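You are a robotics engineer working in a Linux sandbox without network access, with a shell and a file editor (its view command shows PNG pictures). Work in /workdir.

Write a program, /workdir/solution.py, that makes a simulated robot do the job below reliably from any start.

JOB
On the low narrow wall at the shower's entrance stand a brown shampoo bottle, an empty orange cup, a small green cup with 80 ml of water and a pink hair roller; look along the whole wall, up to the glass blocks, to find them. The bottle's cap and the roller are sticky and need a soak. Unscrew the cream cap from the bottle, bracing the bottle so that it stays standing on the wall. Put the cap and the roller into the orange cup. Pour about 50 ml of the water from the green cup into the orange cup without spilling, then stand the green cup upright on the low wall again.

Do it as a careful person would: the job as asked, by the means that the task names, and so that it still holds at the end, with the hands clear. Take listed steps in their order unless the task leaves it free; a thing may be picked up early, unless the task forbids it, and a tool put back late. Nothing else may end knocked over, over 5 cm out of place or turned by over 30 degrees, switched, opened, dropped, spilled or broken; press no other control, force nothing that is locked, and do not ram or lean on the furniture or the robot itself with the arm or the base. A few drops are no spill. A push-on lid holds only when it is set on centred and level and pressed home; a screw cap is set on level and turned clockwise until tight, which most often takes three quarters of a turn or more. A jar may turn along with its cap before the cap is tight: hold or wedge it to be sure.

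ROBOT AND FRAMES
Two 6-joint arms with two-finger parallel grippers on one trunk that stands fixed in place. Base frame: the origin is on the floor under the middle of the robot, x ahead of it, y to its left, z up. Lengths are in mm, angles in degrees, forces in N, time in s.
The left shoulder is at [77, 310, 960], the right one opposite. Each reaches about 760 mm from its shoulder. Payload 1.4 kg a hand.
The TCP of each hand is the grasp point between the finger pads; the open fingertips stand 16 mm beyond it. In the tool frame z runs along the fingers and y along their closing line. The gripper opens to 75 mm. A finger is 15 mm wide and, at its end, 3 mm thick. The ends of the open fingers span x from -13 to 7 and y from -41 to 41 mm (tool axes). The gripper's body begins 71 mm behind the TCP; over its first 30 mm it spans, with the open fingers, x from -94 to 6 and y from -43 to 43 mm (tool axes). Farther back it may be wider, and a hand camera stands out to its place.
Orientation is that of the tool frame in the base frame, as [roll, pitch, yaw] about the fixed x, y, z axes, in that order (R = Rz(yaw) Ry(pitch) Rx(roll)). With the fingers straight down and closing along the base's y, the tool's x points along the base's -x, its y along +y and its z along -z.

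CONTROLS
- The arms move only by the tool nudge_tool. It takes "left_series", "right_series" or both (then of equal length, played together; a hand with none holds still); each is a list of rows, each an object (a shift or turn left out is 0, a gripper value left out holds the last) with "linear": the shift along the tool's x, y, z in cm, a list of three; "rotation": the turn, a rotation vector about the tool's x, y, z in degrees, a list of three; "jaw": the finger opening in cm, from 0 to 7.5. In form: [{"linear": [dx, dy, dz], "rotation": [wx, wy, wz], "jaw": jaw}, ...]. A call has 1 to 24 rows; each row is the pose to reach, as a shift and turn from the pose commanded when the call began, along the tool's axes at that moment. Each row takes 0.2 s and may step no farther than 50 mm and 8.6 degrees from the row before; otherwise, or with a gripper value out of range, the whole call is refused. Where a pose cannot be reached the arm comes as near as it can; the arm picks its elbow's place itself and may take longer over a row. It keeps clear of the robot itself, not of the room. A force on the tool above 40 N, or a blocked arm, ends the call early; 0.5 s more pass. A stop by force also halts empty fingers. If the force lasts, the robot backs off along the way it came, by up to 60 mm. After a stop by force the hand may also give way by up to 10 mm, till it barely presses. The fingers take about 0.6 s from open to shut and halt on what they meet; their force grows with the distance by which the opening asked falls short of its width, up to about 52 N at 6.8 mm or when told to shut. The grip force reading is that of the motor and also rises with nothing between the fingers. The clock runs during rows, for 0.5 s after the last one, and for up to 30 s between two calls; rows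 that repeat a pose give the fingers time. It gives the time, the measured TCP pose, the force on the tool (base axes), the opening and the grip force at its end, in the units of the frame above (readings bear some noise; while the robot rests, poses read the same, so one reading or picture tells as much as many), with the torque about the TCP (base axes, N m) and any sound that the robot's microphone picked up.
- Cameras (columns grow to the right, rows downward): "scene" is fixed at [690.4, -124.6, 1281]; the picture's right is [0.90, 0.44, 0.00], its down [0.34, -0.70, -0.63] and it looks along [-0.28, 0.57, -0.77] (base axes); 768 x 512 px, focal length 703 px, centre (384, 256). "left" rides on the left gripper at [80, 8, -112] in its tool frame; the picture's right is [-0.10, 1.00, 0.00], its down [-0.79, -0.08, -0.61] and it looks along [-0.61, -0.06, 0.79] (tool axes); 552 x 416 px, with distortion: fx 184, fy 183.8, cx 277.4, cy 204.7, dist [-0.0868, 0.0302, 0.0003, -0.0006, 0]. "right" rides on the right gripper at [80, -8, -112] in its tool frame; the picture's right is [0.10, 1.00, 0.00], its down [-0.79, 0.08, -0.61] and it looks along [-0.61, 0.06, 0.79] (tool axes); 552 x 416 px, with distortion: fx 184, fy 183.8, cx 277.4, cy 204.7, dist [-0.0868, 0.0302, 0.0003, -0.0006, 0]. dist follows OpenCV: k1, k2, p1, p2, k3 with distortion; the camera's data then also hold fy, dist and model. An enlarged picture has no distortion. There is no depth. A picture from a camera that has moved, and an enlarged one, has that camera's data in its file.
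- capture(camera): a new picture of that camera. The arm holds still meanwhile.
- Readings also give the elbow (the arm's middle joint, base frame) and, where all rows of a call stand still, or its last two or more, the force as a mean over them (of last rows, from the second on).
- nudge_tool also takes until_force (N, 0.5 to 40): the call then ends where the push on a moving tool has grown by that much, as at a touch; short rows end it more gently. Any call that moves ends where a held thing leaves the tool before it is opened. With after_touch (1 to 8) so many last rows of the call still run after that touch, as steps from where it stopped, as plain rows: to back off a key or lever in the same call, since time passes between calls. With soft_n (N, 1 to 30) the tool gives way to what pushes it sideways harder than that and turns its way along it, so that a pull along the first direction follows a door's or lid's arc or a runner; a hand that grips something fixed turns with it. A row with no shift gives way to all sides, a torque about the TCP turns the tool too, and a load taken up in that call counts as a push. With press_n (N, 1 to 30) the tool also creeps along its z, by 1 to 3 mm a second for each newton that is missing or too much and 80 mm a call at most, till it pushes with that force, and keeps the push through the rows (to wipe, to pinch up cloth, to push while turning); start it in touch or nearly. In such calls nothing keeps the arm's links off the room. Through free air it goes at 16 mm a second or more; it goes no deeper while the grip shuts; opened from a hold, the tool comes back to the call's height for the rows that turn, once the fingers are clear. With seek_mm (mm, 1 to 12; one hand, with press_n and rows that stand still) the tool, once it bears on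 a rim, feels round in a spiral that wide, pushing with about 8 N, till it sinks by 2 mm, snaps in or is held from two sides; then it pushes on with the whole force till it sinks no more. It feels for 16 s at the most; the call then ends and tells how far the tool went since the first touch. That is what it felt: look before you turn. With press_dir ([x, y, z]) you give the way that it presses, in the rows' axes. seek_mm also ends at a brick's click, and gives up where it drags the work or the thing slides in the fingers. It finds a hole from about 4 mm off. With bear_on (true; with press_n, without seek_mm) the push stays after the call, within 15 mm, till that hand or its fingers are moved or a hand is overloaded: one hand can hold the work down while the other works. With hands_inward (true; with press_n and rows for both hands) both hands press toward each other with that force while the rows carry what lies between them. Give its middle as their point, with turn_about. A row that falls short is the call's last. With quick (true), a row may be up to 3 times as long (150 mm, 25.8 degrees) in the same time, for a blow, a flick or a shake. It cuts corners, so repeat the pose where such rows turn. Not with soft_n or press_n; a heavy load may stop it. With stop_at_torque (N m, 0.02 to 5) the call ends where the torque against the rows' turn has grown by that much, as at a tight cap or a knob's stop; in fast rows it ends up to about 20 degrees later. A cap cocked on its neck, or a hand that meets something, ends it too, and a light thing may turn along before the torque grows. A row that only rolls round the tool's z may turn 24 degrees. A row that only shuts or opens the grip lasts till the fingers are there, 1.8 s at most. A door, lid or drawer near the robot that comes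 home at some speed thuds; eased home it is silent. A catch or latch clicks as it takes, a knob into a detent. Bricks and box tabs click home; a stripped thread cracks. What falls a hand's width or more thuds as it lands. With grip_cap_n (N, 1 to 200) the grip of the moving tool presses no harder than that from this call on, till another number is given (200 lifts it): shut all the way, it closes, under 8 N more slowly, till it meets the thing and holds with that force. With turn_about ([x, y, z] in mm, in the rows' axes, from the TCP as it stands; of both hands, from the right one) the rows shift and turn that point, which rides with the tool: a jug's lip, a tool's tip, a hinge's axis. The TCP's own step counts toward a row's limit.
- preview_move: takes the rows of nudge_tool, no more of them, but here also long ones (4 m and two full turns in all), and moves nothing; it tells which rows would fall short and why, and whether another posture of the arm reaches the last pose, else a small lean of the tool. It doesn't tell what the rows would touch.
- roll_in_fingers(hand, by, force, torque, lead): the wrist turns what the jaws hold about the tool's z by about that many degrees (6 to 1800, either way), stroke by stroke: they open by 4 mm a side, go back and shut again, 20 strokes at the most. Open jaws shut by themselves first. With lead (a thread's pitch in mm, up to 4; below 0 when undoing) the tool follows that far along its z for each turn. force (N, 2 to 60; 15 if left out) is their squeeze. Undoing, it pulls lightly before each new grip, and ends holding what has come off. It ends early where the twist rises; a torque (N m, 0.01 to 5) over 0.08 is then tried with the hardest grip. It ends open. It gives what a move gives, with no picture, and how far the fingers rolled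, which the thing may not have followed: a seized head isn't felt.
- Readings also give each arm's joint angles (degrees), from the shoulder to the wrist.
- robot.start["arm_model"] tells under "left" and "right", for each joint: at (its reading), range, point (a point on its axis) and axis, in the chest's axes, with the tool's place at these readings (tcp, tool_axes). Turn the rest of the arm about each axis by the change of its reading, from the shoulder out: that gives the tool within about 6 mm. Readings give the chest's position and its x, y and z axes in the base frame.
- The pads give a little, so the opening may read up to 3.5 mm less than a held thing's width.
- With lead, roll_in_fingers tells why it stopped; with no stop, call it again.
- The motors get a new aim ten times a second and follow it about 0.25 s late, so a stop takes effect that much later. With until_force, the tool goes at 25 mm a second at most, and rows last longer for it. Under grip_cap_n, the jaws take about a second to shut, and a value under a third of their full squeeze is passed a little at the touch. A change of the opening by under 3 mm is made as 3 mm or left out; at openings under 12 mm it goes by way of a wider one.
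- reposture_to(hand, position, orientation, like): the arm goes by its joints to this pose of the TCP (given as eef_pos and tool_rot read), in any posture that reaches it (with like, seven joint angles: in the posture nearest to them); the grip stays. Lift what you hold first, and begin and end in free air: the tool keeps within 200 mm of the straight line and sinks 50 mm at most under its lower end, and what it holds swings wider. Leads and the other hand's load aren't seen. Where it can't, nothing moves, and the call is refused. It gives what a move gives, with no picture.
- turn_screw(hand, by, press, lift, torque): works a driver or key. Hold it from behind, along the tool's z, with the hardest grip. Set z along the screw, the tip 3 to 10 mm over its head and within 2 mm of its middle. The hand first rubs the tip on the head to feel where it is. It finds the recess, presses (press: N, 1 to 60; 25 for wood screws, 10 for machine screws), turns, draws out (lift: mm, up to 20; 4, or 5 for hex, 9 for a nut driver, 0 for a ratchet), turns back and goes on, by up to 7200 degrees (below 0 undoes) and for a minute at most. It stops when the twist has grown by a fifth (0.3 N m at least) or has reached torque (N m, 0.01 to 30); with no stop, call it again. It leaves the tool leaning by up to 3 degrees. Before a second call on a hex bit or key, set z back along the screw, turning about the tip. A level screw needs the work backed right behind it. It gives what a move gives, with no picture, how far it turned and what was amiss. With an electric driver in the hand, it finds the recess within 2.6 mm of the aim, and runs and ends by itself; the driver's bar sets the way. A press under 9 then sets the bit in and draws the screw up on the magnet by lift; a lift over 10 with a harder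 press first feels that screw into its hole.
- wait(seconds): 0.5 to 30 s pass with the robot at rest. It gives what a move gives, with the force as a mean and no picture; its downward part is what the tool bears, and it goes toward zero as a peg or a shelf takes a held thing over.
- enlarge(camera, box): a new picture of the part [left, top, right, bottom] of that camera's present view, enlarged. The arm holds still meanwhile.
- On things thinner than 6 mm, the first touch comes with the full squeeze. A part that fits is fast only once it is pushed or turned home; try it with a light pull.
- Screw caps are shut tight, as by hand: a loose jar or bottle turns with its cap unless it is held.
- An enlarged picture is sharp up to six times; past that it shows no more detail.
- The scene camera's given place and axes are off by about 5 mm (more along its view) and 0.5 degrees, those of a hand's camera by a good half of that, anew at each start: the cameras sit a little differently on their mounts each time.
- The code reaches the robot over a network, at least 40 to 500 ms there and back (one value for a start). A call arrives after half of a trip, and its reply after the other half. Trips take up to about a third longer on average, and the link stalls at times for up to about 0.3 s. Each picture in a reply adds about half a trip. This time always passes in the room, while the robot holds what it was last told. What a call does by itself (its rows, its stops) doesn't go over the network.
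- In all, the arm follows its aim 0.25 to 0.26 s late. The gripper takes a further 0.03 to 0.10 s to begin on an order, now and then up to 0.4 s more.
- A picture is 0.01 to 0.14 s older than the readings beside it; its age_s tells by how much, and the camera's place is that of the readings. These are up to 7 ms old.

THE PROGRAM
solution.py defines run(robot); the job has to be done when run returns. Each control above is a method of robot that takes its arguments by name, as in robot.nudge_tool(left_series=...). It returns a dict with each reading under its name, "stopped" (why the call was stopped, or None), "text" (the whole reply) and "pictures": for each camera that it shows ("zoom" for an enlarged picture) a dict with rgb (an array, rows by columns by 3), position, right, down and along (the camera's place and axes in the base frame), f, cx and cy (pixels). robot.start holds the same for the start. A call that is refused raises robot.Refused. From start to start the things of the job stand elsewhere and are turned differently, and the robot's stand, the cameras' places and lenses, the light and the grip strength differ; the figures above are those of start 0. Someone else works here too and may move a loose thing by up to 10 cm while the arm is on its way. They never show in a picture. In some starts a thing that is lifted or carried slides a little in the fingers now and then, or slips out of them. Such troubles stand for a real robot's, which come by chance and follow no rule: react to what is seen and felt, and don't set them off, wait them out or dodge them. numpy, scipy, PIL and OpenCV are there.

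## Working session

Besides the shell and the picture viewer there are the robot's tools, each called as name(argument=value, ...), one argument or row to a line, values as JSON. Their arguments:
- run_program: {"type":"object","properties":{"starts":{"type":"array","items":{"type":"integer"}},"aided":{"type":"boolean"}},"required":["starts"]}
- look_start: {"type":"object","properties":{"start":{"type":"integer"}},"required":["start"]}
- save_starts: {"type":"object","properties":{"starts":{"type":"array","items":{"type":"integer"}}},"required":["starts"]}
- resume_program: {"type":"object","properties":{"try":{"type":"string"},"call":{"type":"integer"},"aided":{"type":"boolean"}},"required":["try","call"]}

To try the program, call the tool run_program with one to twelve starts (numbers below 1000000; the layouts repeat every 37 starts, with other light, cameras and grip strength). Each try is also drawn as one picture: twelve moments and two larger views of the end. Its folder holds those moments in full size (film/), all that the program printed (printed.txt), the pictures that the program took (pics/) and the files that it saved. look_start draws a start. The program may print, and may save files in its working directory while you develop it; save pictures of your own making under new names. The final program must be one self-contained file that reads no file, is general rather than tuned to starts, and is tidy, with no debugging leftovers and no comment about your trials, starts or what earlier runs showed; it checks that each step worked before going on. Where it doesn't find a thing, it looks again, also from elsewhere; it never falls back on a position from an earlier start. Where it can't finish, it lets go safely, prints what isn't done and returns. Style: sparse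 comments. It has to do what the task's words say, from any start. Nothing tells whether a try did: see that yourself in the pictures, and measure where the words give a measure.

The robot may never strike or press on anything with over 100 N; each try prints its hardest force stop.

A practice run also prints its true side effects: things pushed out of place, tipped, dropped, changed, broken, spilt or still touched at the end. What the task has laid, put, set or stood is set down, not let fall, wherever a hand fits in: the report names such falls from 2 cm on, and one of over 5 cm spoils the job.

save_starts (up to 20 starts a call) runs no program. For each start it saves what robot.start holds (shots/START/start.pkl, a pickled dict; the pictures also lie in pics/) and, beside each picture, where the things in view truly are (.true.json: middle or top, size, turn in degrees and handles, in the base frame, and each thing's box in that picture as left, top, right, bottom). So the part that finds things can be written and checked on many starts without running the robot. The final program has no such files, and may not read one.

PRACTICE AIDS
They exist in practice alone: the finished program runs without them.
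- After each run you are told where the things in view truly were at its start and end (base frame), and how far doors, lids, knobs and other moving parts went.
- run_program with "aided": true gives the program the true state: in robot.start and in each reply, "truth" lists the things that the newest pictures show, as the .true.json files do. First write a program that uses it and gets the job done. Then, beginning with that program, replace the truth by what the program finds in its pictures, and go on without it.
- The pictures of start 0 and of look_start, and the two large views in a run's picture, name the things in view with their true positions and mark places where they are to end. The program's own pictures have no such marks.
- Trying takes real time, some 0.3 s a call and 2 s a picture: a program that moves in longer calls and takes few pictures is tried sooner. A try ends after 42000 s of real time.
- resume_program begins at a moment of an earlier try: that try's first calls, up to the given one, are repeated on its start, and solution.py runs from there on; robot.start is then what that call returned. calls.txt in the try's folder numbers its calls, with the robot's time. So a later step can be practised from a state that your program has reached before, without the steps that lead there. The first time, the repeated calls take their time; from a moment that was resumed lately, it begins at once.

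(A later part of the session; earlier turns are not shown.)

```bash
cd /workdir/dev; wc -l geo.py vis.py fit.py kin.py room.py arm.py plan.py job.py; cat mk.sh; ls /workdir/runs | tail -15; ls old
```

```text
   81 geo.py
  227 vis.py
  168 fit.py
  134 kin.py
   94 room.py
  438 arm.py
  377 plan.py
  490 job.py
 2009 total
#!/bin/bash
cd /workdir/dev
python3 - geo.py vis.py fit.py kin.py room.py arm.py plan.py job.py "$@" <<'P'
import sys
open('../solution.py','w').write('\n\n\n'.join(open(f).read().strip('\n') for f in sys.argv[1:])+'\n')
P
python3 -m py_compile ../solution.py
053_start70
053_start79
053_start81
053_start84
054_start70
055_start102
055_start107
055_start108
055_start74
055_start86
055_start88
055_start90
055_start91
055_start92
055_start94
fit.py
geo.py
job1.py
kin.py
plan1.py
v1
v2
v3
v4
v5
v6
vis.py
```

```bash
cd /workdir/dev; cat geo.py kin.py room.py
```

```text
"""Unscrew the shampoo cap, put it and the hair roller into the orange cup, and pour 50 ml of water over them."""
import collections
import contextlib
import functools
import itertools

import cv2
import numpy as np
from scipy.spatial import ConvexHull, cKDTree
from scipy.spatial.transform import Rotation

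UP = np.array([0.0, 0.0, 1.0])


class Trouble(Exception):
    """A step that could not be done."""


class NoWay(Trouble):
    """A goal that an arm has no clear way to."""


class Blocked(Trouble):
    """A move on which an arm has met something."""


class Landed(Trouble):
    """A move on which the held thing has come down on something."""


@contextlib.contextmanager
def supposing(subject, **values):
    before = {name: getattr(subject, name) for name in values}
    vars(subject).update(values)
    try:
        yield
    finally:
        vars(subject).update(before)


def unit(v):
    v = np.asarray(v, float)
    return v / np.linalg.norm(v, axis=-1, keepdims=True)


def turn(vector):
    return cv2.Rodrigues(np.radians(np.asarray(vector, float)))[0]


def turn_of(R):
    return Rotation.from_matrix(R).as_rotvec(degrees=True)


def upright(columns):
    u, _, vt = np.linalg.svd(np.column_stack(columns))
    return u @ vt


def bearing(v):
    return np.degrees(np.arctan2(v[1], v[0]))


def wrap(angle, period=360.0):
    return (angle + period / 2) % period - period / 2


def grid(*axes):
    return np.stack(np.meshgrid(*axes, indexing="ij"), -1).reshape(-1, len(axes)).astype(float)


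def ramp(x, low, high):
    return np.clip((x - low) / (high - low), 0, 1)


def corner(*excess):
    """Signed distance to a solid from the distances to its faces."""
    return np.sqrt(sum(np.maximum(e, 0) ** 2 for e in excess)) + np.minimum(functools.reduce(np.maximum, excess), 0)


def box_distance(X, low, high):
    return corner(*(np.maximum(low[i] - X[..., i], X[..., i] - high[i]) for i in range(3)))
def hand_solids(opening):
    """Convex pieces of the hand in its tool frame."""
    block = lambda x, y, z: grid(x, y, z)
    solids = [block((-94, 6.5), (-43, 43), (-86, -62)), block((-94, -72), (-12, 12), (-107, -86)),
              lathe((-192, 29), (-86, 29)) + [-44.5, 0, 0]]
    for side in (1, -1):
        for profile in ([(6.5, 16, 3), (-6.5, 16, 3), (6.5, -10, 7), (-29, -10, 7)],
                        [(6.5, -10, 7), (-29, -10, 7), (6.5, -50, 22), (-68, -50, 22)],
                        [(6.5, -50, 22), (-58, -40, 18), (-94, -52, 22), (-94, -70, 22), (6.5, -70, 22)]):
            solids.append(np.array([(x, side * (opening / 2 + k * thick), z)
                                    for x, z, thick in profile for k in (0, 1)]))
    return solids


def finger_outlines(opening):
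    """The fingers as the hand's camera sees them; a level is (z, far x, inner y, outer y)."""
    levels = (16, -6.5, 0.03, 1.82), (-12, -31, 0.48, 6.95), (-40, -58, 1.5, 18.7)
    return [("dark", np.array([(x, side * (opening / 2 + y), z) for z, far, *ys in pair for x in (6.5, far) for y in ys]))
            for side in (1, -1) for pair in itertools.pairwise(levels)]


@functools.lru_cache
def hand_points(opening):
    """Points strewn over the hand's surface, with its camera."""
    points = []
    for solid in hand_solids(opening) + [grid((68, 100), (-19, 19), (-134, -101)), grid((-15, 70), (-12, 12), (-124, -114))]:
        hull = ConvexHull(solid)
        for corners in solid[hull.simplices]:
            n = int(np.linalg.norm(corners - np.roll(corners, 1, 0), axis=1).max() / 8) + 1
            points += [np.array([i, j, n - i - j]) @ corners / n for i in range(n + 1) for j in range(n + 1 - i)]
    points = np.array(points)
    cell = np.where(points[:, 2:] > -30, 5, 13)
    order = np.argsort(-np.linalg.norm(points - [-25, 0, -60], axis=1))
    return points[order][np.unique(np.c_[np.floor(points / cell), cell][order], axis=0, return_index=True)[1]]


class Chain:
    """Closed-form kinematics. The angles are heading, shoulder, elbow, wrist pitch, wrist swing and roll."""

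    def __init__(self, model, chest):
        at, point = model["at"], np.array(model["point"]) + chest
        axes = np.array(model["tool_axes"])
        self.base = np.r_[point[0, :2], point[1, 2]]
        self.lead = np.linalg.norm(point[1] - self.base)
        self.upper = np.linalg.norm(point[3] - point[1])
        fore = point[4] - point[3]
        self.fore = np.linalg.norm(fore)
        self.crook = at[1] + at[3] - np.degrees(np.arccos(fore[2] / self.fore))
        swing_axis = np.array(model["axis"][5])
        wrist = point[5] + swing_axis * ((point[4] - point[5]) @ swing_axis)
        self.wrist = np.linalg.norm(wrist - point[4])
        self.tool = axes @ (np.array(model["tcp"]) + chest - wrist) * [1, 0, 1]
        span = np.array(model["range"])
        self.low = np.r_[-110, span[1, 0], self.crook + 12, span[4, 0], span[5, 0] - 90, span[6, 0]]
        self.high = np.r_[110, span[1, 1], span[3, 1], span[4, 1], span[5, 1] - 90, span[6, 1]]

    @staticmethod
    def plane(heading):
        ahead = np.stack([np.cos(heading), np.sin(heading), 0 * heading], -1)
        return ahead, np.cross(UP, ahead), lambda a: ahead * np.sin(a)[..., None] + UP * np.cos(a)[..., None]

    def forward(self, q):
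        """Tool position and axes, and the joints' places and axes."""
        heading, shoulder, elbow, pitch, swing, roll = np.moveaxis(np.radians(q), -1, 0)
        ahead, left, along = self.plane(heading)
        S = self.base + self.lead * ahead
        E = S + self.upper * along(shoulder)
        K = E + self.fore * along(shoulder + elbow - np.radians(self.crook))
        d, n = along(shoulder + elbow + pitch), along(shoulder + elbow + pitch + np.pi / 2)
        W = K + self.wrist * d
        z = d * np.cos(swing)[..., None] + left * np.sin(swing)[..., None]
        x = n * np.cos(roll)[..., None] + np.cross(z, n) * np.sin(roll)[..., None]
        R = np.stack([x, np.cross(z, x), z], -1)
        places = np.stack([self.base + 0 * S, S, E, K, W, W], -2)
        return W + R @ self.tool, R, places, np.stack([UP + 0 * S, left, left, left, -n, z], -2)

    def inverse(self, p, R):
        W = p - R @ self.tool - self.base
        heading = np.arctan2(W[..., 1], W[..., 0])
        ahead, left, along = self.plane(heading)
        x, z = R[..., 0], R[..., 2]
        dot = lambda a, b: (a * b).sum(-1)
        swing = np.arcsin(np.clip(dot(z, left), -1, 1))
        tilt = np.pi + np.arctan2(-dot(z, ahead), -z[..., 2])
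        n = along(tilt + np.pi / 2)
        roll = np.arctan2(dot(x, np.cross(z, n)), dot(x, n))
        K = W - self.wrist * along(tilt) - self.lead * ahead
        cosine = (dot(K, K) - self.upper ** 2 - self.fore ** 2) / (2 * self.upper * self.fore)
        bend = np.arccos(np.clip(cosine, -1, 1))
        shoulder = np.arctan2(dot(K, ahead), K[..., 2]) - np.arctan2(
            self.fore * np.sin(bend), self.upper + self.fore * np.cos(bend))
        elbow = bend + np.radians(self.crook)
        return np.degrees(np.stack([heading, shoulder, elbow, tilt - shoulder - elbow, swing, roll], -1))

    def leeway(self, q):
        """By how many degrees the angles keep inside their ranges."""
        return np.minimum(q - self.low, self.high - q).min(-1)

    def torques(self, q, load):
        """What gravity asks of each joint (N m) with that load (kg) in the fingers."""
        p, R, places, axes = self.forward(q)
        E, K, W = (places[..., i, :] for i in (2, 3, 4))
        masses = ((p, load, 6), (p + R @ [-40, 0, -115], 1.0, 6), (W, 0.4, 4), (K, 0.5, 3), ((E + K) / 2, 0.5, 3),
                  (E, 1.2, 2))
        levers = np.cross(axes, UP)
        return sum(9.81e-3 * mass * ((X[..., None, :] - places) * levers).sum(-1) * (np.arange(6) < joints)
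                   for X, mass, joints in masses)

    def links(self, q):
        """Centres and radii of balls that fill the arm's links, as wide as the robot's own guard takes them."""
        _, _, places, axes = self.forward(q)
        S, E, K, W = (places[..., i, :] for i in (1, 2, 3, 4))
        left, back = axes[..., 1, :], -axes[..., 4, :]
        knee = E - 55 * np.cross(left, unit(K - E))
        housings = (E, 20, 40), (knee + 0.15 * (K - knee), 45, 43), (knee + 0.29 * (K - knee), 18, 34), (K, 9, 43)
        balls = [(centre + side * half * left, radius) for centre, half, radius in housings for side in (1, -1)]
        balls += [(S + k * (E - S), 39) for k in np.linspace(0.25, 0.85, 6)] + [(knee, 36)]
        balls += [(knee + k * (K - knee), 37) for k in np.linspace(0.43, 0.85, 4)]
        balls += [((K + W) / 2 - 45 * back, 33), (W - 30 * back, 37), (W - 59 * back, 39)]
        return np.stack([b[0] for b in balls], -2), np.array([b[1] for b in balls], float)


def aim(heading, pitch, roll=0.0):
    """Tool axes with the fingers pointing toward heading, pitch degrees below level, the camera underneath."""
    angles = np.stack(np.broadcast_arrays(heading, 90.0 + np.asarray(pitch), roll), -1)
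    return Rotation.from_euler("ZYZ", angles.reshape(-1, 3), degrees=True).as_matrix().reshape(
        angles.shape[:-1] + (3, 3))


def surface(thing):
    """Points over the outside of a thing."""
    rings = [points.reshape(-1, 32, 3)[:, ::2] for _, points in thing.solids()]
    return np.vstack([np.linspace(a, b, int(np.linalg.norm(b[0] - a[0]) / 12) + 2).reshape(-1, 3)
                      for ring in rings for a, b in itertools.pairwise(ring)])
WALL_HEIGHT = 440.0
WALL_END = 245.0
STANDING = ("orange", "green", "roller", "bottle")

# Boxes in the wall's frame: x along it toward the glass blocks, z up from its top.
FURNITURE = {"wall": ((-255, -40, -500), (WALL_END, 40, 0)), "glass": ((WALL_END, -42, -500), (2000, 42, 2000)),
             "washer": ((-1200, -1200, -500), (-360, -310, 415)), "vanity": ((-1200, 560, -500), (2000, 1200, 430))}


class Room:
    """The low wall, the things that stand on it, and the scene camera that watches them."""

    def __init__(self, robot):
        self.robot, self.arms = robot, []
        self.things, self.sighted = {}, {}
        self.cap_tight, self.guard = True, 10.0
        self.wall_score = 3.0
        self.origin = self.R = self.eye = self.level = self.box = None

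    def spot(self, u, v=0.0, z=0.0):
        return self.origin + np.stack(np.broadcast_arrays(u, v, z), -1) @ self.R.T

    def local(self, X):
        return (X - self.origin) @ self.R

    def along(self, thing):
        return self.local(thing.p)[0]

    def distance(self, X, spare):
        """Distance to what stands in the room; spare names what may come nearer, and by how much."""
        Y = self.local(X)
        gaps = [box_distance(Y, *box) + spare.get(name, 0) for name, box in FURNITURE.items()]
        gaps += [thing.distance(X) + spare.get(name, 0) for name, thing in self.things.items()]
        return functools.reduce(np.minimum, gaps)

    def mask(self, view, arms):
        for arm in arms:
            centres, radii = arm.cloud(arm.q)
            view.cover(centres, radii + 9 + arm.vagueness())
        if self.R is not None and self.local(view.p)[0] > WALL_END:
            view.paint(view.free, self.spot(*grid([WALL_END], [-42, 42], np.arange(0, 1000, 50)).T), 0, 2)

    def scene(self, box=None):
        reply = self.robot.enlarge(camera="scene", box=box) if box else self.robot.capture(camera="scene")
        view = View(reply["pictures"]["zoom" if box else "scene"])
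        view.R = self.level @ view.R
        self.mask(view, self.arms)
        return view

    def locate_wall(self):
        """Find the wall by the things on it and its edges, unless an earlier picture showed it more plainly."""
        view = View(self.robot.capture(camera="scene")["pictures"]["scene"])
        given, heading, found = view.R, room_bearing(view), []
        spots = grid(np.arange(180, 820, 6), np.arange(-500, 700, 6), [WALL_HEIGHT])
        for name in STANDING:
            found += filter(None, [find(view, Thing(name, UP), spots, found)])
        for thing in found:
            for _, points in thing.solids():
                view.paint(view.free, points, 0, 2)
        score, middle, R = find_wall(view, heading, found) if len(found) > 1 else (0, None, None)
        if score > self.wall_score:
            self.wall_score, self.origin, self.R, self.eye, self.level = score, middle, R, view, view.R @ given.T
            self.box = view.frame(self.spot(*grid((-270, 260), (-60, 60), (0, 195)).T))
        return self.R is not None

    def search(self, view, name):
        """Look for a thing all along the wall, wherever no other thing stands."""
        known = self.things.get(name)
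        others = [thing for thing in self.things.values() if thing is not known]
        spots = self.spot(*grid(np.arange(-248, 232, 4), np.arange(-32, 33, 4)).T)
        vacant = lambda X: np.all([np.linalg.norm(X - other.p, axis=-1) > 36 for other in others], 0)
        least = 0.7 if known and not all(arm.parked for arm in self.arms) else 0.5
        thing = find(view, known or Thing(name, UP), spots[vacant(spots)] if others else spots, others, least)
        if thing and known and thing.R[:, 0] @ known.R[:, 0] < 0:
            thing = thing.moved(thing.p, 180)
        return thing if thing and abs(self.local(thing.p)[1]) < 42 and vacant(thing.p) else None

    def survey(self, names):
        """Check the things' places with the scene camera; returns those that are seen."""
        view, seen = self.scene(self.box), set()
        for name in names:
            known, thing = self.things.get(name), None
            if known:
                thing, match = refit(view, known, standing(known, 4), self.things.values(), (4, 3, 2, 2))
            if not (known and sound(match) and match.share > 0.5):
                thing = self.search(view, name)
            if not thing:
                continue
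            seen.add(name)
            if known and min(np.linalg.norm(thing.p - p) for p in (known.p, self.sighted.get(name, known.p))) < 4:
                self.sighted.setdefault(name, thing.p)
            else:
                self.things[name], self.sighted[name] = thing, thing.p
        return seen
```

```bash
cd /workdir/dev; cat arm.py
```

```text
WHOLE_PICTURE = [0, 0, 552, 416]
TABLE = ((-75, -422, 797), (160, 422, 857))
CAMERA = np.array([80.0, 0, -112])
HELD_LEEWAY = np.array([1, 0.25, 1, 0.4, 1, 0.4])
FRICTION = np.array([0.2, 0.7, 0.3, 0.3, 0.3, 0.25])
SOFTNESS = np.array([0.72, 0.72, 0.72, 5.5, 5.5, 5.5])

# What sets an arm off its readings: joint offsets, sag per N m, the shoulder's shift and its tilt.
FLAWS = np.r_[np.zeros(6), 0, 0.04, 0.04, 0.48, 1.3, 0, np.zeros(3), 0, -0.97, 0]
SPREAD = np.r_[2.4, 0.9, 0.9, 2.5, 1.3, 1.4, 0, 0.05, 0.05, 0.1, 0.5, 0, 12, 7, 3, 0.25, 0.3, 0]
DRIFT = np.r_[0, 0, 0, 0.12, 0.12, 0.12, np.zeros(6), 0.6, 0.6, 0.6, np.zeros(3)]
USUAL_TORQUES = np.array([0, 11, 3, 0.5, 0, 0])


def difference(pose, other):
    return np.r_[pose[0] - other[0], turn_of(pose[1] @ other[1].T)]


def carried(points, p, R):
    return points @ np.swapaxes(R, -1, -2) + p[..., None, :]


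def nearest(X, points, radius):
    """Distances to the nearest of some balls; infinite where they are too far to matter."""
    return cKDTree(points).query(X, distance_upper_bound=radius + 80)[0] - radius


def chained(stops):
    return np.vstack([np.linspace(a, b, int(np.abs(b - a).max() / 1.5) + 2) for a, b in itertools.pairwise(stops)])


def explore(start, goal, free, low, high):
    """A path of angles, found by growing random trees from both ends till they meet; or None."""
    chance, trees = np.random.default_rng(0), ([[start]], [[goal]])
    for trial in range(250):
        target = np.clip(start + chance.random() * (goal - start) + chance.normal(size=6) * 35, low, high)
        branches = []
        for tree in trees[::1 if trial % 2 else -1]:
            branch = min(tree, key=lambda stops: np.abs(stops[-1] - target).sum())
            path = chained([branch[-1], target])
            steps = np.argmin(np.r_[free(path), False])
            target = path[max(steps - 1, 0)]
            branches.append(branch + [target])
            if steps > 2:
                tree.append(branches[-1])
        if steps == len(path):
            first, second = branches[::1 if trial % 2 else -1]
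            stops = list(chained(first + second[-2::-1])[:-1]) + [goal]
            for _ in range(40):
                i, j = sorted(chance.integers(len(stops), size=2))
                cut = chained([stops[i], stops[j]])
                if j > i + 2 and free(cut).all():
                    stops[i:j + 1] = cut
            return np.array(stops)
    return None


class Arm:
    """An arm that learns from its camera where it truly is. q are its angles as read; poses are true ones."""

    def __init__(self, robot, room, side):
        self.robot, self.room, self.side = robot, room, side
        self.chain = Chain(robot.start["arm_model"][side], np.array(robot.start["chest position"]))
        self.flaws, self.doubt = FLAWS.copy(), np.diag(SPREAD ** 2)
        self.mount, self.droop, self.empty_droop, self.slack = np.zeros(3), np.zeros(6), np.zeros(6), 0.0
        self.held, self.held_match, self.mount_match = None, None, 0.6
        self.load, self.width, self.way_out, self.parked = 0.0, 0.0, None, False
        self.read(robot.start)
        self.order, self.trail, self.adrift = self.chain.forward(self.q)[:2], self.q[None], False
        room.arms.append(self)

    def read(self, reply):
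        R = Rotation.from_euler("xyz", reply[self.side + "_tool_rot"], degrees=True).as_matrix()
        self.q = self.chain.inverse(np.array(reply[self.side + "_eef_pos"]), R)
        self.opening, self.joints = reply[self.side + "_opening"], reply[self.side + "_joint angles"]

    def bend(self, q, flaws):
        return flaws[:6] + flaws[6:12] * (self.chain.torques(q, self.load) - USUAL_TORQUES) - self.slack * np.eye(6)[0]

    def place(self, q=None, flaws=None):
        q, flaws = self.q if q is None else q, self.flaws if flaws is None else flaws
        p, R = self.chain.forward(q + self.bend(q, flaws))[:2]
        tilt = turn(flaws[15:])
        return (p - self.chain.base) @ tilt.T + self.chain.base + flaws[12:15], tilt @ R

    def solve(self, p, R):
        tilt = turn(self.flaws[15:])
        q = self.chain.inverse((p - self.chain.base - self.flaws[12:15]) @ tilt + self.chain.base, tilt.T @ R)
        return q - self.bend(q - self.bend(q, self.flaws), self.flaws)

    def slopes(self, pose_of):
        pose = pose_of(self.flaws)
        return np.column_stack([difference(pose_of(self.flaws + step), pose) * 100 for step in np.eye(len(FLAWS)) / 100])

    def vagueness(self):
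        """How far the hand may be from where it is thought to be (mm)."""
        A = self.slopes(lambda flaws: self.place(flaws=flaws))[:3]
        return np.sqrt(np.trace(A @ self.doubt @ A.T))

    def learn(self, pose_of, seen, noise):
        before = self.flaws
        for _ in range(3):
            A = self.slopes(pose_of)
            gain = self.doubt @ A.T @ np.linalg.inv(A @ self.doubt @ A.T + noise)
            self.flaws = before + gain @ (difference(seen, pose_of(self.flaws)) + A @ (self.flaws - before))
        self.doubt = self.doubt - gain @ A @ self.doubt

    def picture(self, box=WHOLE_PICTURE):
        """The hand camera's view, placed in the tool frame."""
        view = View(self.robot.enlarge(camera=self.side, box=box)["pictures"]["zoom"])
        p, R = self.chain.forward(self.q)[:2]
        view.p, view.R = (view.p - p) @ R + self.mount, R.T @ view.R
        return view

    def closeup(self, points):
        """An enlarged view of the points, placed in the room."""
        whole = self.look()[0]
        view, (p, R) = self.picture(whole.frame(points)), self.place()
        for solid in hand_solids(self.opening):
            view.paint(view.free, solid, 0, 5)
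        view.p, view.R = p + R @ view.p, R @ view.R
        return view

    def calibrate(self):
        """Find how the camera sits on its mount from where the open fingertips show."""
        view = self.picture([180, 130, 375, 277])
        view.paint(view.free, grid((-94, 6.5), (-70, 70), (-90, -37)), 0)
        fingers = Thing("fingers", np.zeros(3), parts=finger_outlines(self.opening))
        (match,), _ = fit(view, [fingers], [[4, 4, 4, 0, 0, 0]], reaches=(8, 6, 4, 3, 2, 2))
        if match.share > self.mount_match:
            self.mount, self.mount_match = self.mount - fingers.p, match.share

    def check_held(self, view):
        """See how the held thing lies in the fingers, where it may have slid down, and mask it."""
        held, down, tries = self.held, -self.place()[1][2], []
        for slide, leeway in (0, 2), (2, 8), (9, 8), (16, 8):
            thing, match = refit(view, held.moved(held.p + slide * down), leeway * HELD_LEEWAY, rim=True)
            tries.append((match.hits - leeway - slide / 5, thing, match))
        _, thing, self.held_match = max(tries, key=lambda tried: tried[0])
        if sound(self.held_match):
            self.held = thing
        for _, solid in self.held.solids():
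            view.paint(view.free, solid, 0, 5)

    def look(self):
        """Correct the arm's model and the things' places by a picture; returns it and the things' matches."""
        view, room = self.picture(), self.room
        if self.held:
            self.check_held(view)
        for solid in hand_solids(self.opening):
            view.paint(view.free, solid, 0, 5)
        offset, axes = view.p, view.R

        def camera(flaws):
            p, R = self.place(flaws=flaws)
            return p + R @ offset, R @ axes

        def settle_view():
            view.p, view.R = camera(self.flaws)
            A = self.slopes(camera)
            return A @ self.doubt @ A.T

        self.doubt = self.doubt + np.diag(DRIFT ** 2)
        spread = settle_view()
        room.mask(view, [arm for arm in room.arms if arm is not self])
        lines = view.align(room.R, (4, 2, 1, 0.6, 0.4) if np.trace(spread[3:, 3:]) > 1 else (1, 0.6, 0.4))
        noise = np.eye(6) * 1e6
        noise[3:, 3:] = np.linalg.inv(lines + 0.1 * np.eye(3)) + 0.02 * np.eye(3)
        self.learn(camera, (view.p, view.R), noise)
        spread = settle_view()

        things = [thing.copy() for thing in room.things.values()]
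        reach = np.sqrt(np.trace(spread[:3, :3]))
        if reach > 4:
            shifts = grid(*[np.linspace(-2.2 * reach, 2.2 * reach, 13)] * 3)
            score = sum(resemblance(view, thing.name, thing.p - shifts) for thing in things)
            view.p = view.p + shifts[np.argmax(score - 0.01 * (shifts ** 2).sum(1) / reach ** 2)]
        for reaches in (12, 8, 5, 3, 2), (3, 2, 2):
            if things:
                matches, noise = fit(view, things, [standing(thing, 2) for thing in things], room.things.values(),
                                     4 * spread, reaches)
                things = [thing for thing, match in zip(things, matches) if sound(match)]
        if things:
            self.learn(camera, (view.p, view.R), noise)
        settle_view()
        matches = {}
        for name, known in room.things.items():
            thing, matches[name] = refit(view, known, standing(known, 2), room.things.values(), (5, 3, 2, 2), rim=True)
            if sound(matches[name]) and matches[name].hits > 30:
                room.things[name] = thing
        return view, matches

    def hand(self, opening, thin):
        return hand_points(5 * round((self.opening if opening is None else opening) / 5))[::thin]

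    def cloud(self, q, opening=None, thin=1):
        """Centres and radii of balls that make up the hand, what it holds, and the links."""
        points = self.hand(opening, thin)
        if self.held:
            points = np.vstack([points, surface(self.held)[::thin]])
        centres, radii = self.chain.links(q + self.bend(q, self.flaws))
        centres = (centres - self.chain.base) @ turn(self.flaws[15:]).T + self.chain.base + self.flaws[12:15]
        return np.concatenate([carried(points, *self.place(q)), centres], -2), np.r_[np.zeros(len(points)), radii - 3]

    def as_read(self, q, opening=None, thin=1):
        """Points of the fingers and of the hand's body, and the links' balls, where the readings have them."""
        points = self.hand(opening, thin)
        X = carried(points, *self.chain.forward(q)[:2])
        return X[..., points[:, 2] > -62, :], X[..., points[:, 2] <= -62, :], *self.chain.links(q)

    def ease(self, q):
        """By how much the angles keep off the joints' ends (degrees) and the robot's own table (about as many)."""
        centres, radii = self.chain.links(q)
        hand = carried(self.hand(75, 12), *self.chain.forward(q)[:2])
        table = np.minimum((box_distance(centres, *TABLE) - radii).min(-1), box_distance(hand, *TABLE).min(-1) - 16)
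        return np.minimum(self.chain.leeway(q), (table - 2) / 2)

    def clearance(self, q, opening=None, thin=1, **spare):
        X, radii = self.cloud(q, opening, thin)
        gap = (self.room.distance(X, spare) - 1.2 * radii).min(-1)
        for arm in self.room.arms:
            if arm is not self:
                Y, reach = arm.cloud(arm.q)
                apart = np.minimum(nearest(X, Y[reach == 0], 3), nearest(X, Y[reach > 0], 39)) - radii
                gap = np.minimum.reduce([gap, apart.min(-1), self.berth(arm, q, opening, thin)])
        return gap

    def berth(self, other, q, opening, thin):
        """How far the robot's own guard is from halting the arms. It goes by the readings and lets fingers meet."""
        fingers, body, centres, radii = self.as_read(q, opening, thin)
        its_fingers, its_body, its_centres, _ = other.as_read(other.q)
        its_hand = np.vstack([its_fingers, its_body])
        gap = lambda X, hand: np.minimum(nearest(X, hand, 0), nearest(X, its_centres, 42))
        gaps = gap(fingers, its_body), gap(body, its_hand), gap(centres, its_hand) - radii
        return np.concatenate(gaps, -1).min(-1) - self.room.guard

    def nudge(self, rows, **options):
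        reply = self.robot.nudge_tool(**{self.side + "_series": rows}, **options)
        self.read(reply)
        self.parked, short = False, "out of reach" in reply["text"]
        if short:
            self.order, self.adrift = self.chain.forward(self.q + self.droop)[:2], True
            self.room.guard += 4 * ("other arm" in reply["text"])
        for arm in self.room.arms:
            arm.read(reply)
            if reply["stopped"]:
                arm.order, arm.droop, arm.adrift = arm.chain.forward(arm.q)[:2], np.zeros(6), False
        if reply["stopped"]:
            raise Blocked(f"the {self.side} arm was stopped: {reply['stopped']}")
        return not short

    def anchor(self):
        """Rows count from the commanded pose. Once a row has fallen short that is unknown, so set it outright."""
        p, R = self.order = self.chain.forward(self.q + self.droop)[:2]
        with contextlib.suppress(self.robot.Refused):
            self.read(self.robot.reposture_to(hand=self.side, position=p.tolist(), like=self.joints,
                                              orientation=Rotation.from_matrix(R).as_euler("xyz", degrees=True).tolist()))
            self.adrift = False

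    def rows(self, orders):
        (p0, R0), (p, R) = self.order, self.chain.forward(orders)[:2]
        turns = turn_of(R0.T @ R)
        for before, after in itertools.pairwise(turns):
            if np.linalg.norm(after - before) > 180:
                after -= 360 * unit(after)
        return [{"linear": shift.tolist(), "rotation": vector.tolist()} for shift, vector in zip((p - p0) @ R0 / 10, turns)]

    def allowed(self, path):
        """Whether the robot would run the whole path of angles."""
        stops = path[np.unique(np.linspace(0, len(path) - 1, 24).astype(int))] + self.droop
        return "short" not in self.robot.preview_move(**{self.side + "_series": self.rows(stops)})["text"]

    def send(self, goals):
        """One call through the goals, with the orders leading each joint by what its friction takes."""
        if self.adrift:
            self.anchor()
        gap = self.chain.inverse(*self.order) - self.q
        lead = np.clip(gap - self.droop, -FRICTION, FRICTION)
        self.droop, orders = gap - lead, []
        for step, goal in zip(np.diff(np.vstack([self.q, goals]), axis=0), goals):
            lead = np.clip(lead + 10 * step, -FRICTION, FRICTION)
            self.slack = np.clip(self.slack + step[0], -0.15, 0.15)
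            orders.append(goal + lead + self.droop)
        leap = difference(self.chain.forward(orders[0]), self.order)
        if np.linalg.norm(leap[:3]) > 45 or np.linalg.norm(leap[3:]) > 8.4:
            self.command(np.linspace(self.q + gap, orders[0], 13)[1:])
        self.trail = np.vstack([self.chain.inverse(*self.order), orders])
        self.command(self.trail[1:])
        if self.held and not self.grips():
            raise Trouble(f"the {self.held.name} slipped from the fingers")
        if self.held and self.pressing() > 1:
            self.relax()
            raise Landed(f"the {self.held.name} has come down on something")

    def command(self, orders):
        if not self.nudge(self.rows(orders)):
            raise Trouble(f"the {self.side} arm fell short of its goal")
        self.order = self.chain.forward(orders[-1])[:2]

    def grips(self):
        return self.opening > self.width - 5

    def pressing(self):
        """How hard (N) the hand bears down, told by how much farther the joints trail than their friction explains."""
        give, gap = self.give(1) / FRICTION, (self.chain.inverse(*self.order) - self.q) / FRICTION
        return (unit(give) @ gap - 3) / np.linalg.norm(give)

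    def over_wall(self):
        """Whether the held thing is upright and at most a little over the wall's top."""
        thing = self.held.out_of(*self.place())
        _, across, height = self.room.local(thing.p)
        return thing.R[2, 2] > 0.97 and abs(across) < 30 and height < 30

    def follow(self, path, pace):
        """Run along a path of angles, by at most pace mm a row, starting and ending softly."""
        p, R = self.chain.forward(path)[:2]
        turns = np.linalg.norm(turn_of(R[1:] @ R[:-1].transpose(0, 2, 1)), axis=1)
        run = np.r_[0, np.cumsum(np.maximum(np.linalg.norm(np.diff(p, axis=0), axis=1), 5 * turns) / pace + 1e-6)]
        calls = int(run[-1] / 14) + 1
        t = np.linspace(0, 1, int(1.5 * run[-1] / calls) + 4)[1:]
        for k in range(calls):
            at = (k + t * t * (3 - 2 * t)) * run[-1] / calls
            goals = np.column_stack([np.interp(at, run, angles) for angles in path.T])
            try:
                self.send(goals)
                miss = np.linalg.norm(self.place(goals[-1])[0] - self.place()[0])
                if miss > 22 or np.abs(goals[-1] - self.q).max() > 7:
                    raise Blocked(f"something holds the {self.side} arm back")
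            except Blocked:
                self.back_off()
                raise

    def back_off(self):
        """Go back along the last call's way, unless what ended that call was the loss of the held thing."""
        if not self.held or self.grips():
            reached = np.abs(self.trail - self.chain.inverse(*self.order)).sum(1).argmin()
            self.command(self.trail[reached::-1][:24])

    def straight(self, start, end, long_way=False):
        """Angles along the straight way between two poses."""
        twist = difference(end, start)
        if long_way:
            twist[3:] *= 1 - 360 / max(np.linalg.norm(twist[3:]), 1)
        t = np.linspace(0, 1, int(max(np.linalg.norm(twist[:3]), 3 * np.linalg.norm(twist[3:])) / 10) + 3)[:, None]
        return self.solve(start[0] + t * twist[:3],
                          Rotation.from_rotvec(t * twist[3:], degrees=True).as_matrix() @ start[1])

    def sweep(self, places, turns, pace):
        self.follow(np.vstack([self.q, self.solve(places, turns)[1:]]), pace)

    def upright_at(self, foot, R):
        """The tool pose near R that has the held thing upright, with its foot there."""
        R = turn(np.degrees(np.cross(R @ self.held.R[:, 2], UP))) @ R
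        return foot - R @ self.held.p, R

    def line(self, p, R, pace=10, within=None):
        """Go straight to a pose, and correct what is left till it is within so many mm."""
        self.follow(self.straight(self.place(), (p, R)), pace)
        for _ in range(4 if within else 0):
            miss = difference((p, R), self.place())
            if np.linalg.norm(miss[:3]) < within and np.linalg.norm(miss[3:]) < within:
                break
            self.send(np.tile(self.solve(p, R), (2, 1)))

    def rise(self, height, **options):
        p, R = self.place()
        self.line(p + height * UP, R, **options)

    def give(self, force, q=None):
        """By how much the soft joints give to a downward force (N) on the hand."""
        q = self.q if q is None else q
        return SOFTNESS * (self.chain.torques(q, force / 9.81) - self.chain.torques(q, 0))

    def strain(self, angles):
        self.send(self.q + np.linspace(0.125, 1, 8)[:, None] * angles)

    def relax(self):
        """Neither press nor bear, so that the hand stays where it is when the fingers open."""
        if self.adrift:
            self.anchor()
        with contextlib.suppress(Trouble):
            self.command(np.linspace(self.chain.inverse(*self.order), self.q + self.empty_droop, 9)[1:])

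    def keeps_upright(self):
        return self.held is not None and self.held.name not in ("cap", "roller")

    def ways(self, goal):
        """Plain paths to the goal: direct, or up, across and down. What the hand holds stays upright."""
        start, end = self.place(), self.place(goal)
        for inward, rise in itertools.product((0, 25, 50), (None, 0, 20, 45, 80, 130)):
            stops = [] if rise is None else [
                (np.r_[p[:2], max(start[0][2], end[0][2]) + rise] + inward * self.room.R[:, 1], R) for p, R in (start, end)]
            legs = list(itertools.pairwise([start, *stops, end]))
            if not self.keeps_upright():
                yield chained([self.q, *(self.solve(*stop) for stop in stops), goal])
            for long_way in (False, True) if self.keeps_upright() else ():
                yield np.vstack([self.straight(a, b, long_way and i == len(legs) // 2) for i, (a, b) in enumerate(legs)])

    def route(self, goal):
        ends = np.array([self.q, goal])
        near, eased = self.clearance(ends, thin=2), min(1, self.ease(ends).min() - 1)

        def free(path, margin):
            apart = np.abs(path[:, None] - ends).max(-1)
            good = self.ease(path) > eased
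            if good.any():
                wanted = np.minimum(margin, (near - 3 + 0.6 * apart[good]).min(1))
                good[good] = self.clearance(path[good], thin=2) > wanted
            return good

        def options(margin):
            for path in self.ways(goal):
                if np.abs(np.diff(path, axis=0)).max() < 15 and all(free(path[k::4], margin).all() for k in (2, 0)):
                    yield path
            if not self.keeps_upright():
                yield explore(self.q, goal, lambda q: free(q, margin), self.chain.low, self.chain.high)

        margins = np.r_[18, 8, [1] * bool(self.held)] + self.vagueness()
        paths = (path for margin in margins for path in options(margin))
        return next((path for path in paths if path is not None and self.allowed(path)), None)

    def travel(self, goals, marks=None, pace=28):
        """Go to a goal, or to the best of several that there is a clear way to; returns its index."""
        for k in [...] if marks is None else np.argsort(-marks)[:6]:
            path = self.route(goals[k])
            if path is not None:
                break
        else:
            raise NoWay(f"there is no clear way for the {self.side} arm")
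        if not self.held:
            self.droop = np.zeros(6)
        self.follow(path, pace)
        self.doubt = self.doubt + np.diag(DRIFT ** 2) * min(4, np.abs(path[-1] - path[0]).sum() / 40)
        return k

    def jaw(self, opening, force=200):
        self.nudge([{"jaw": opening / 10}] * 3, grip_cap_n=force)
        return self.opening
```

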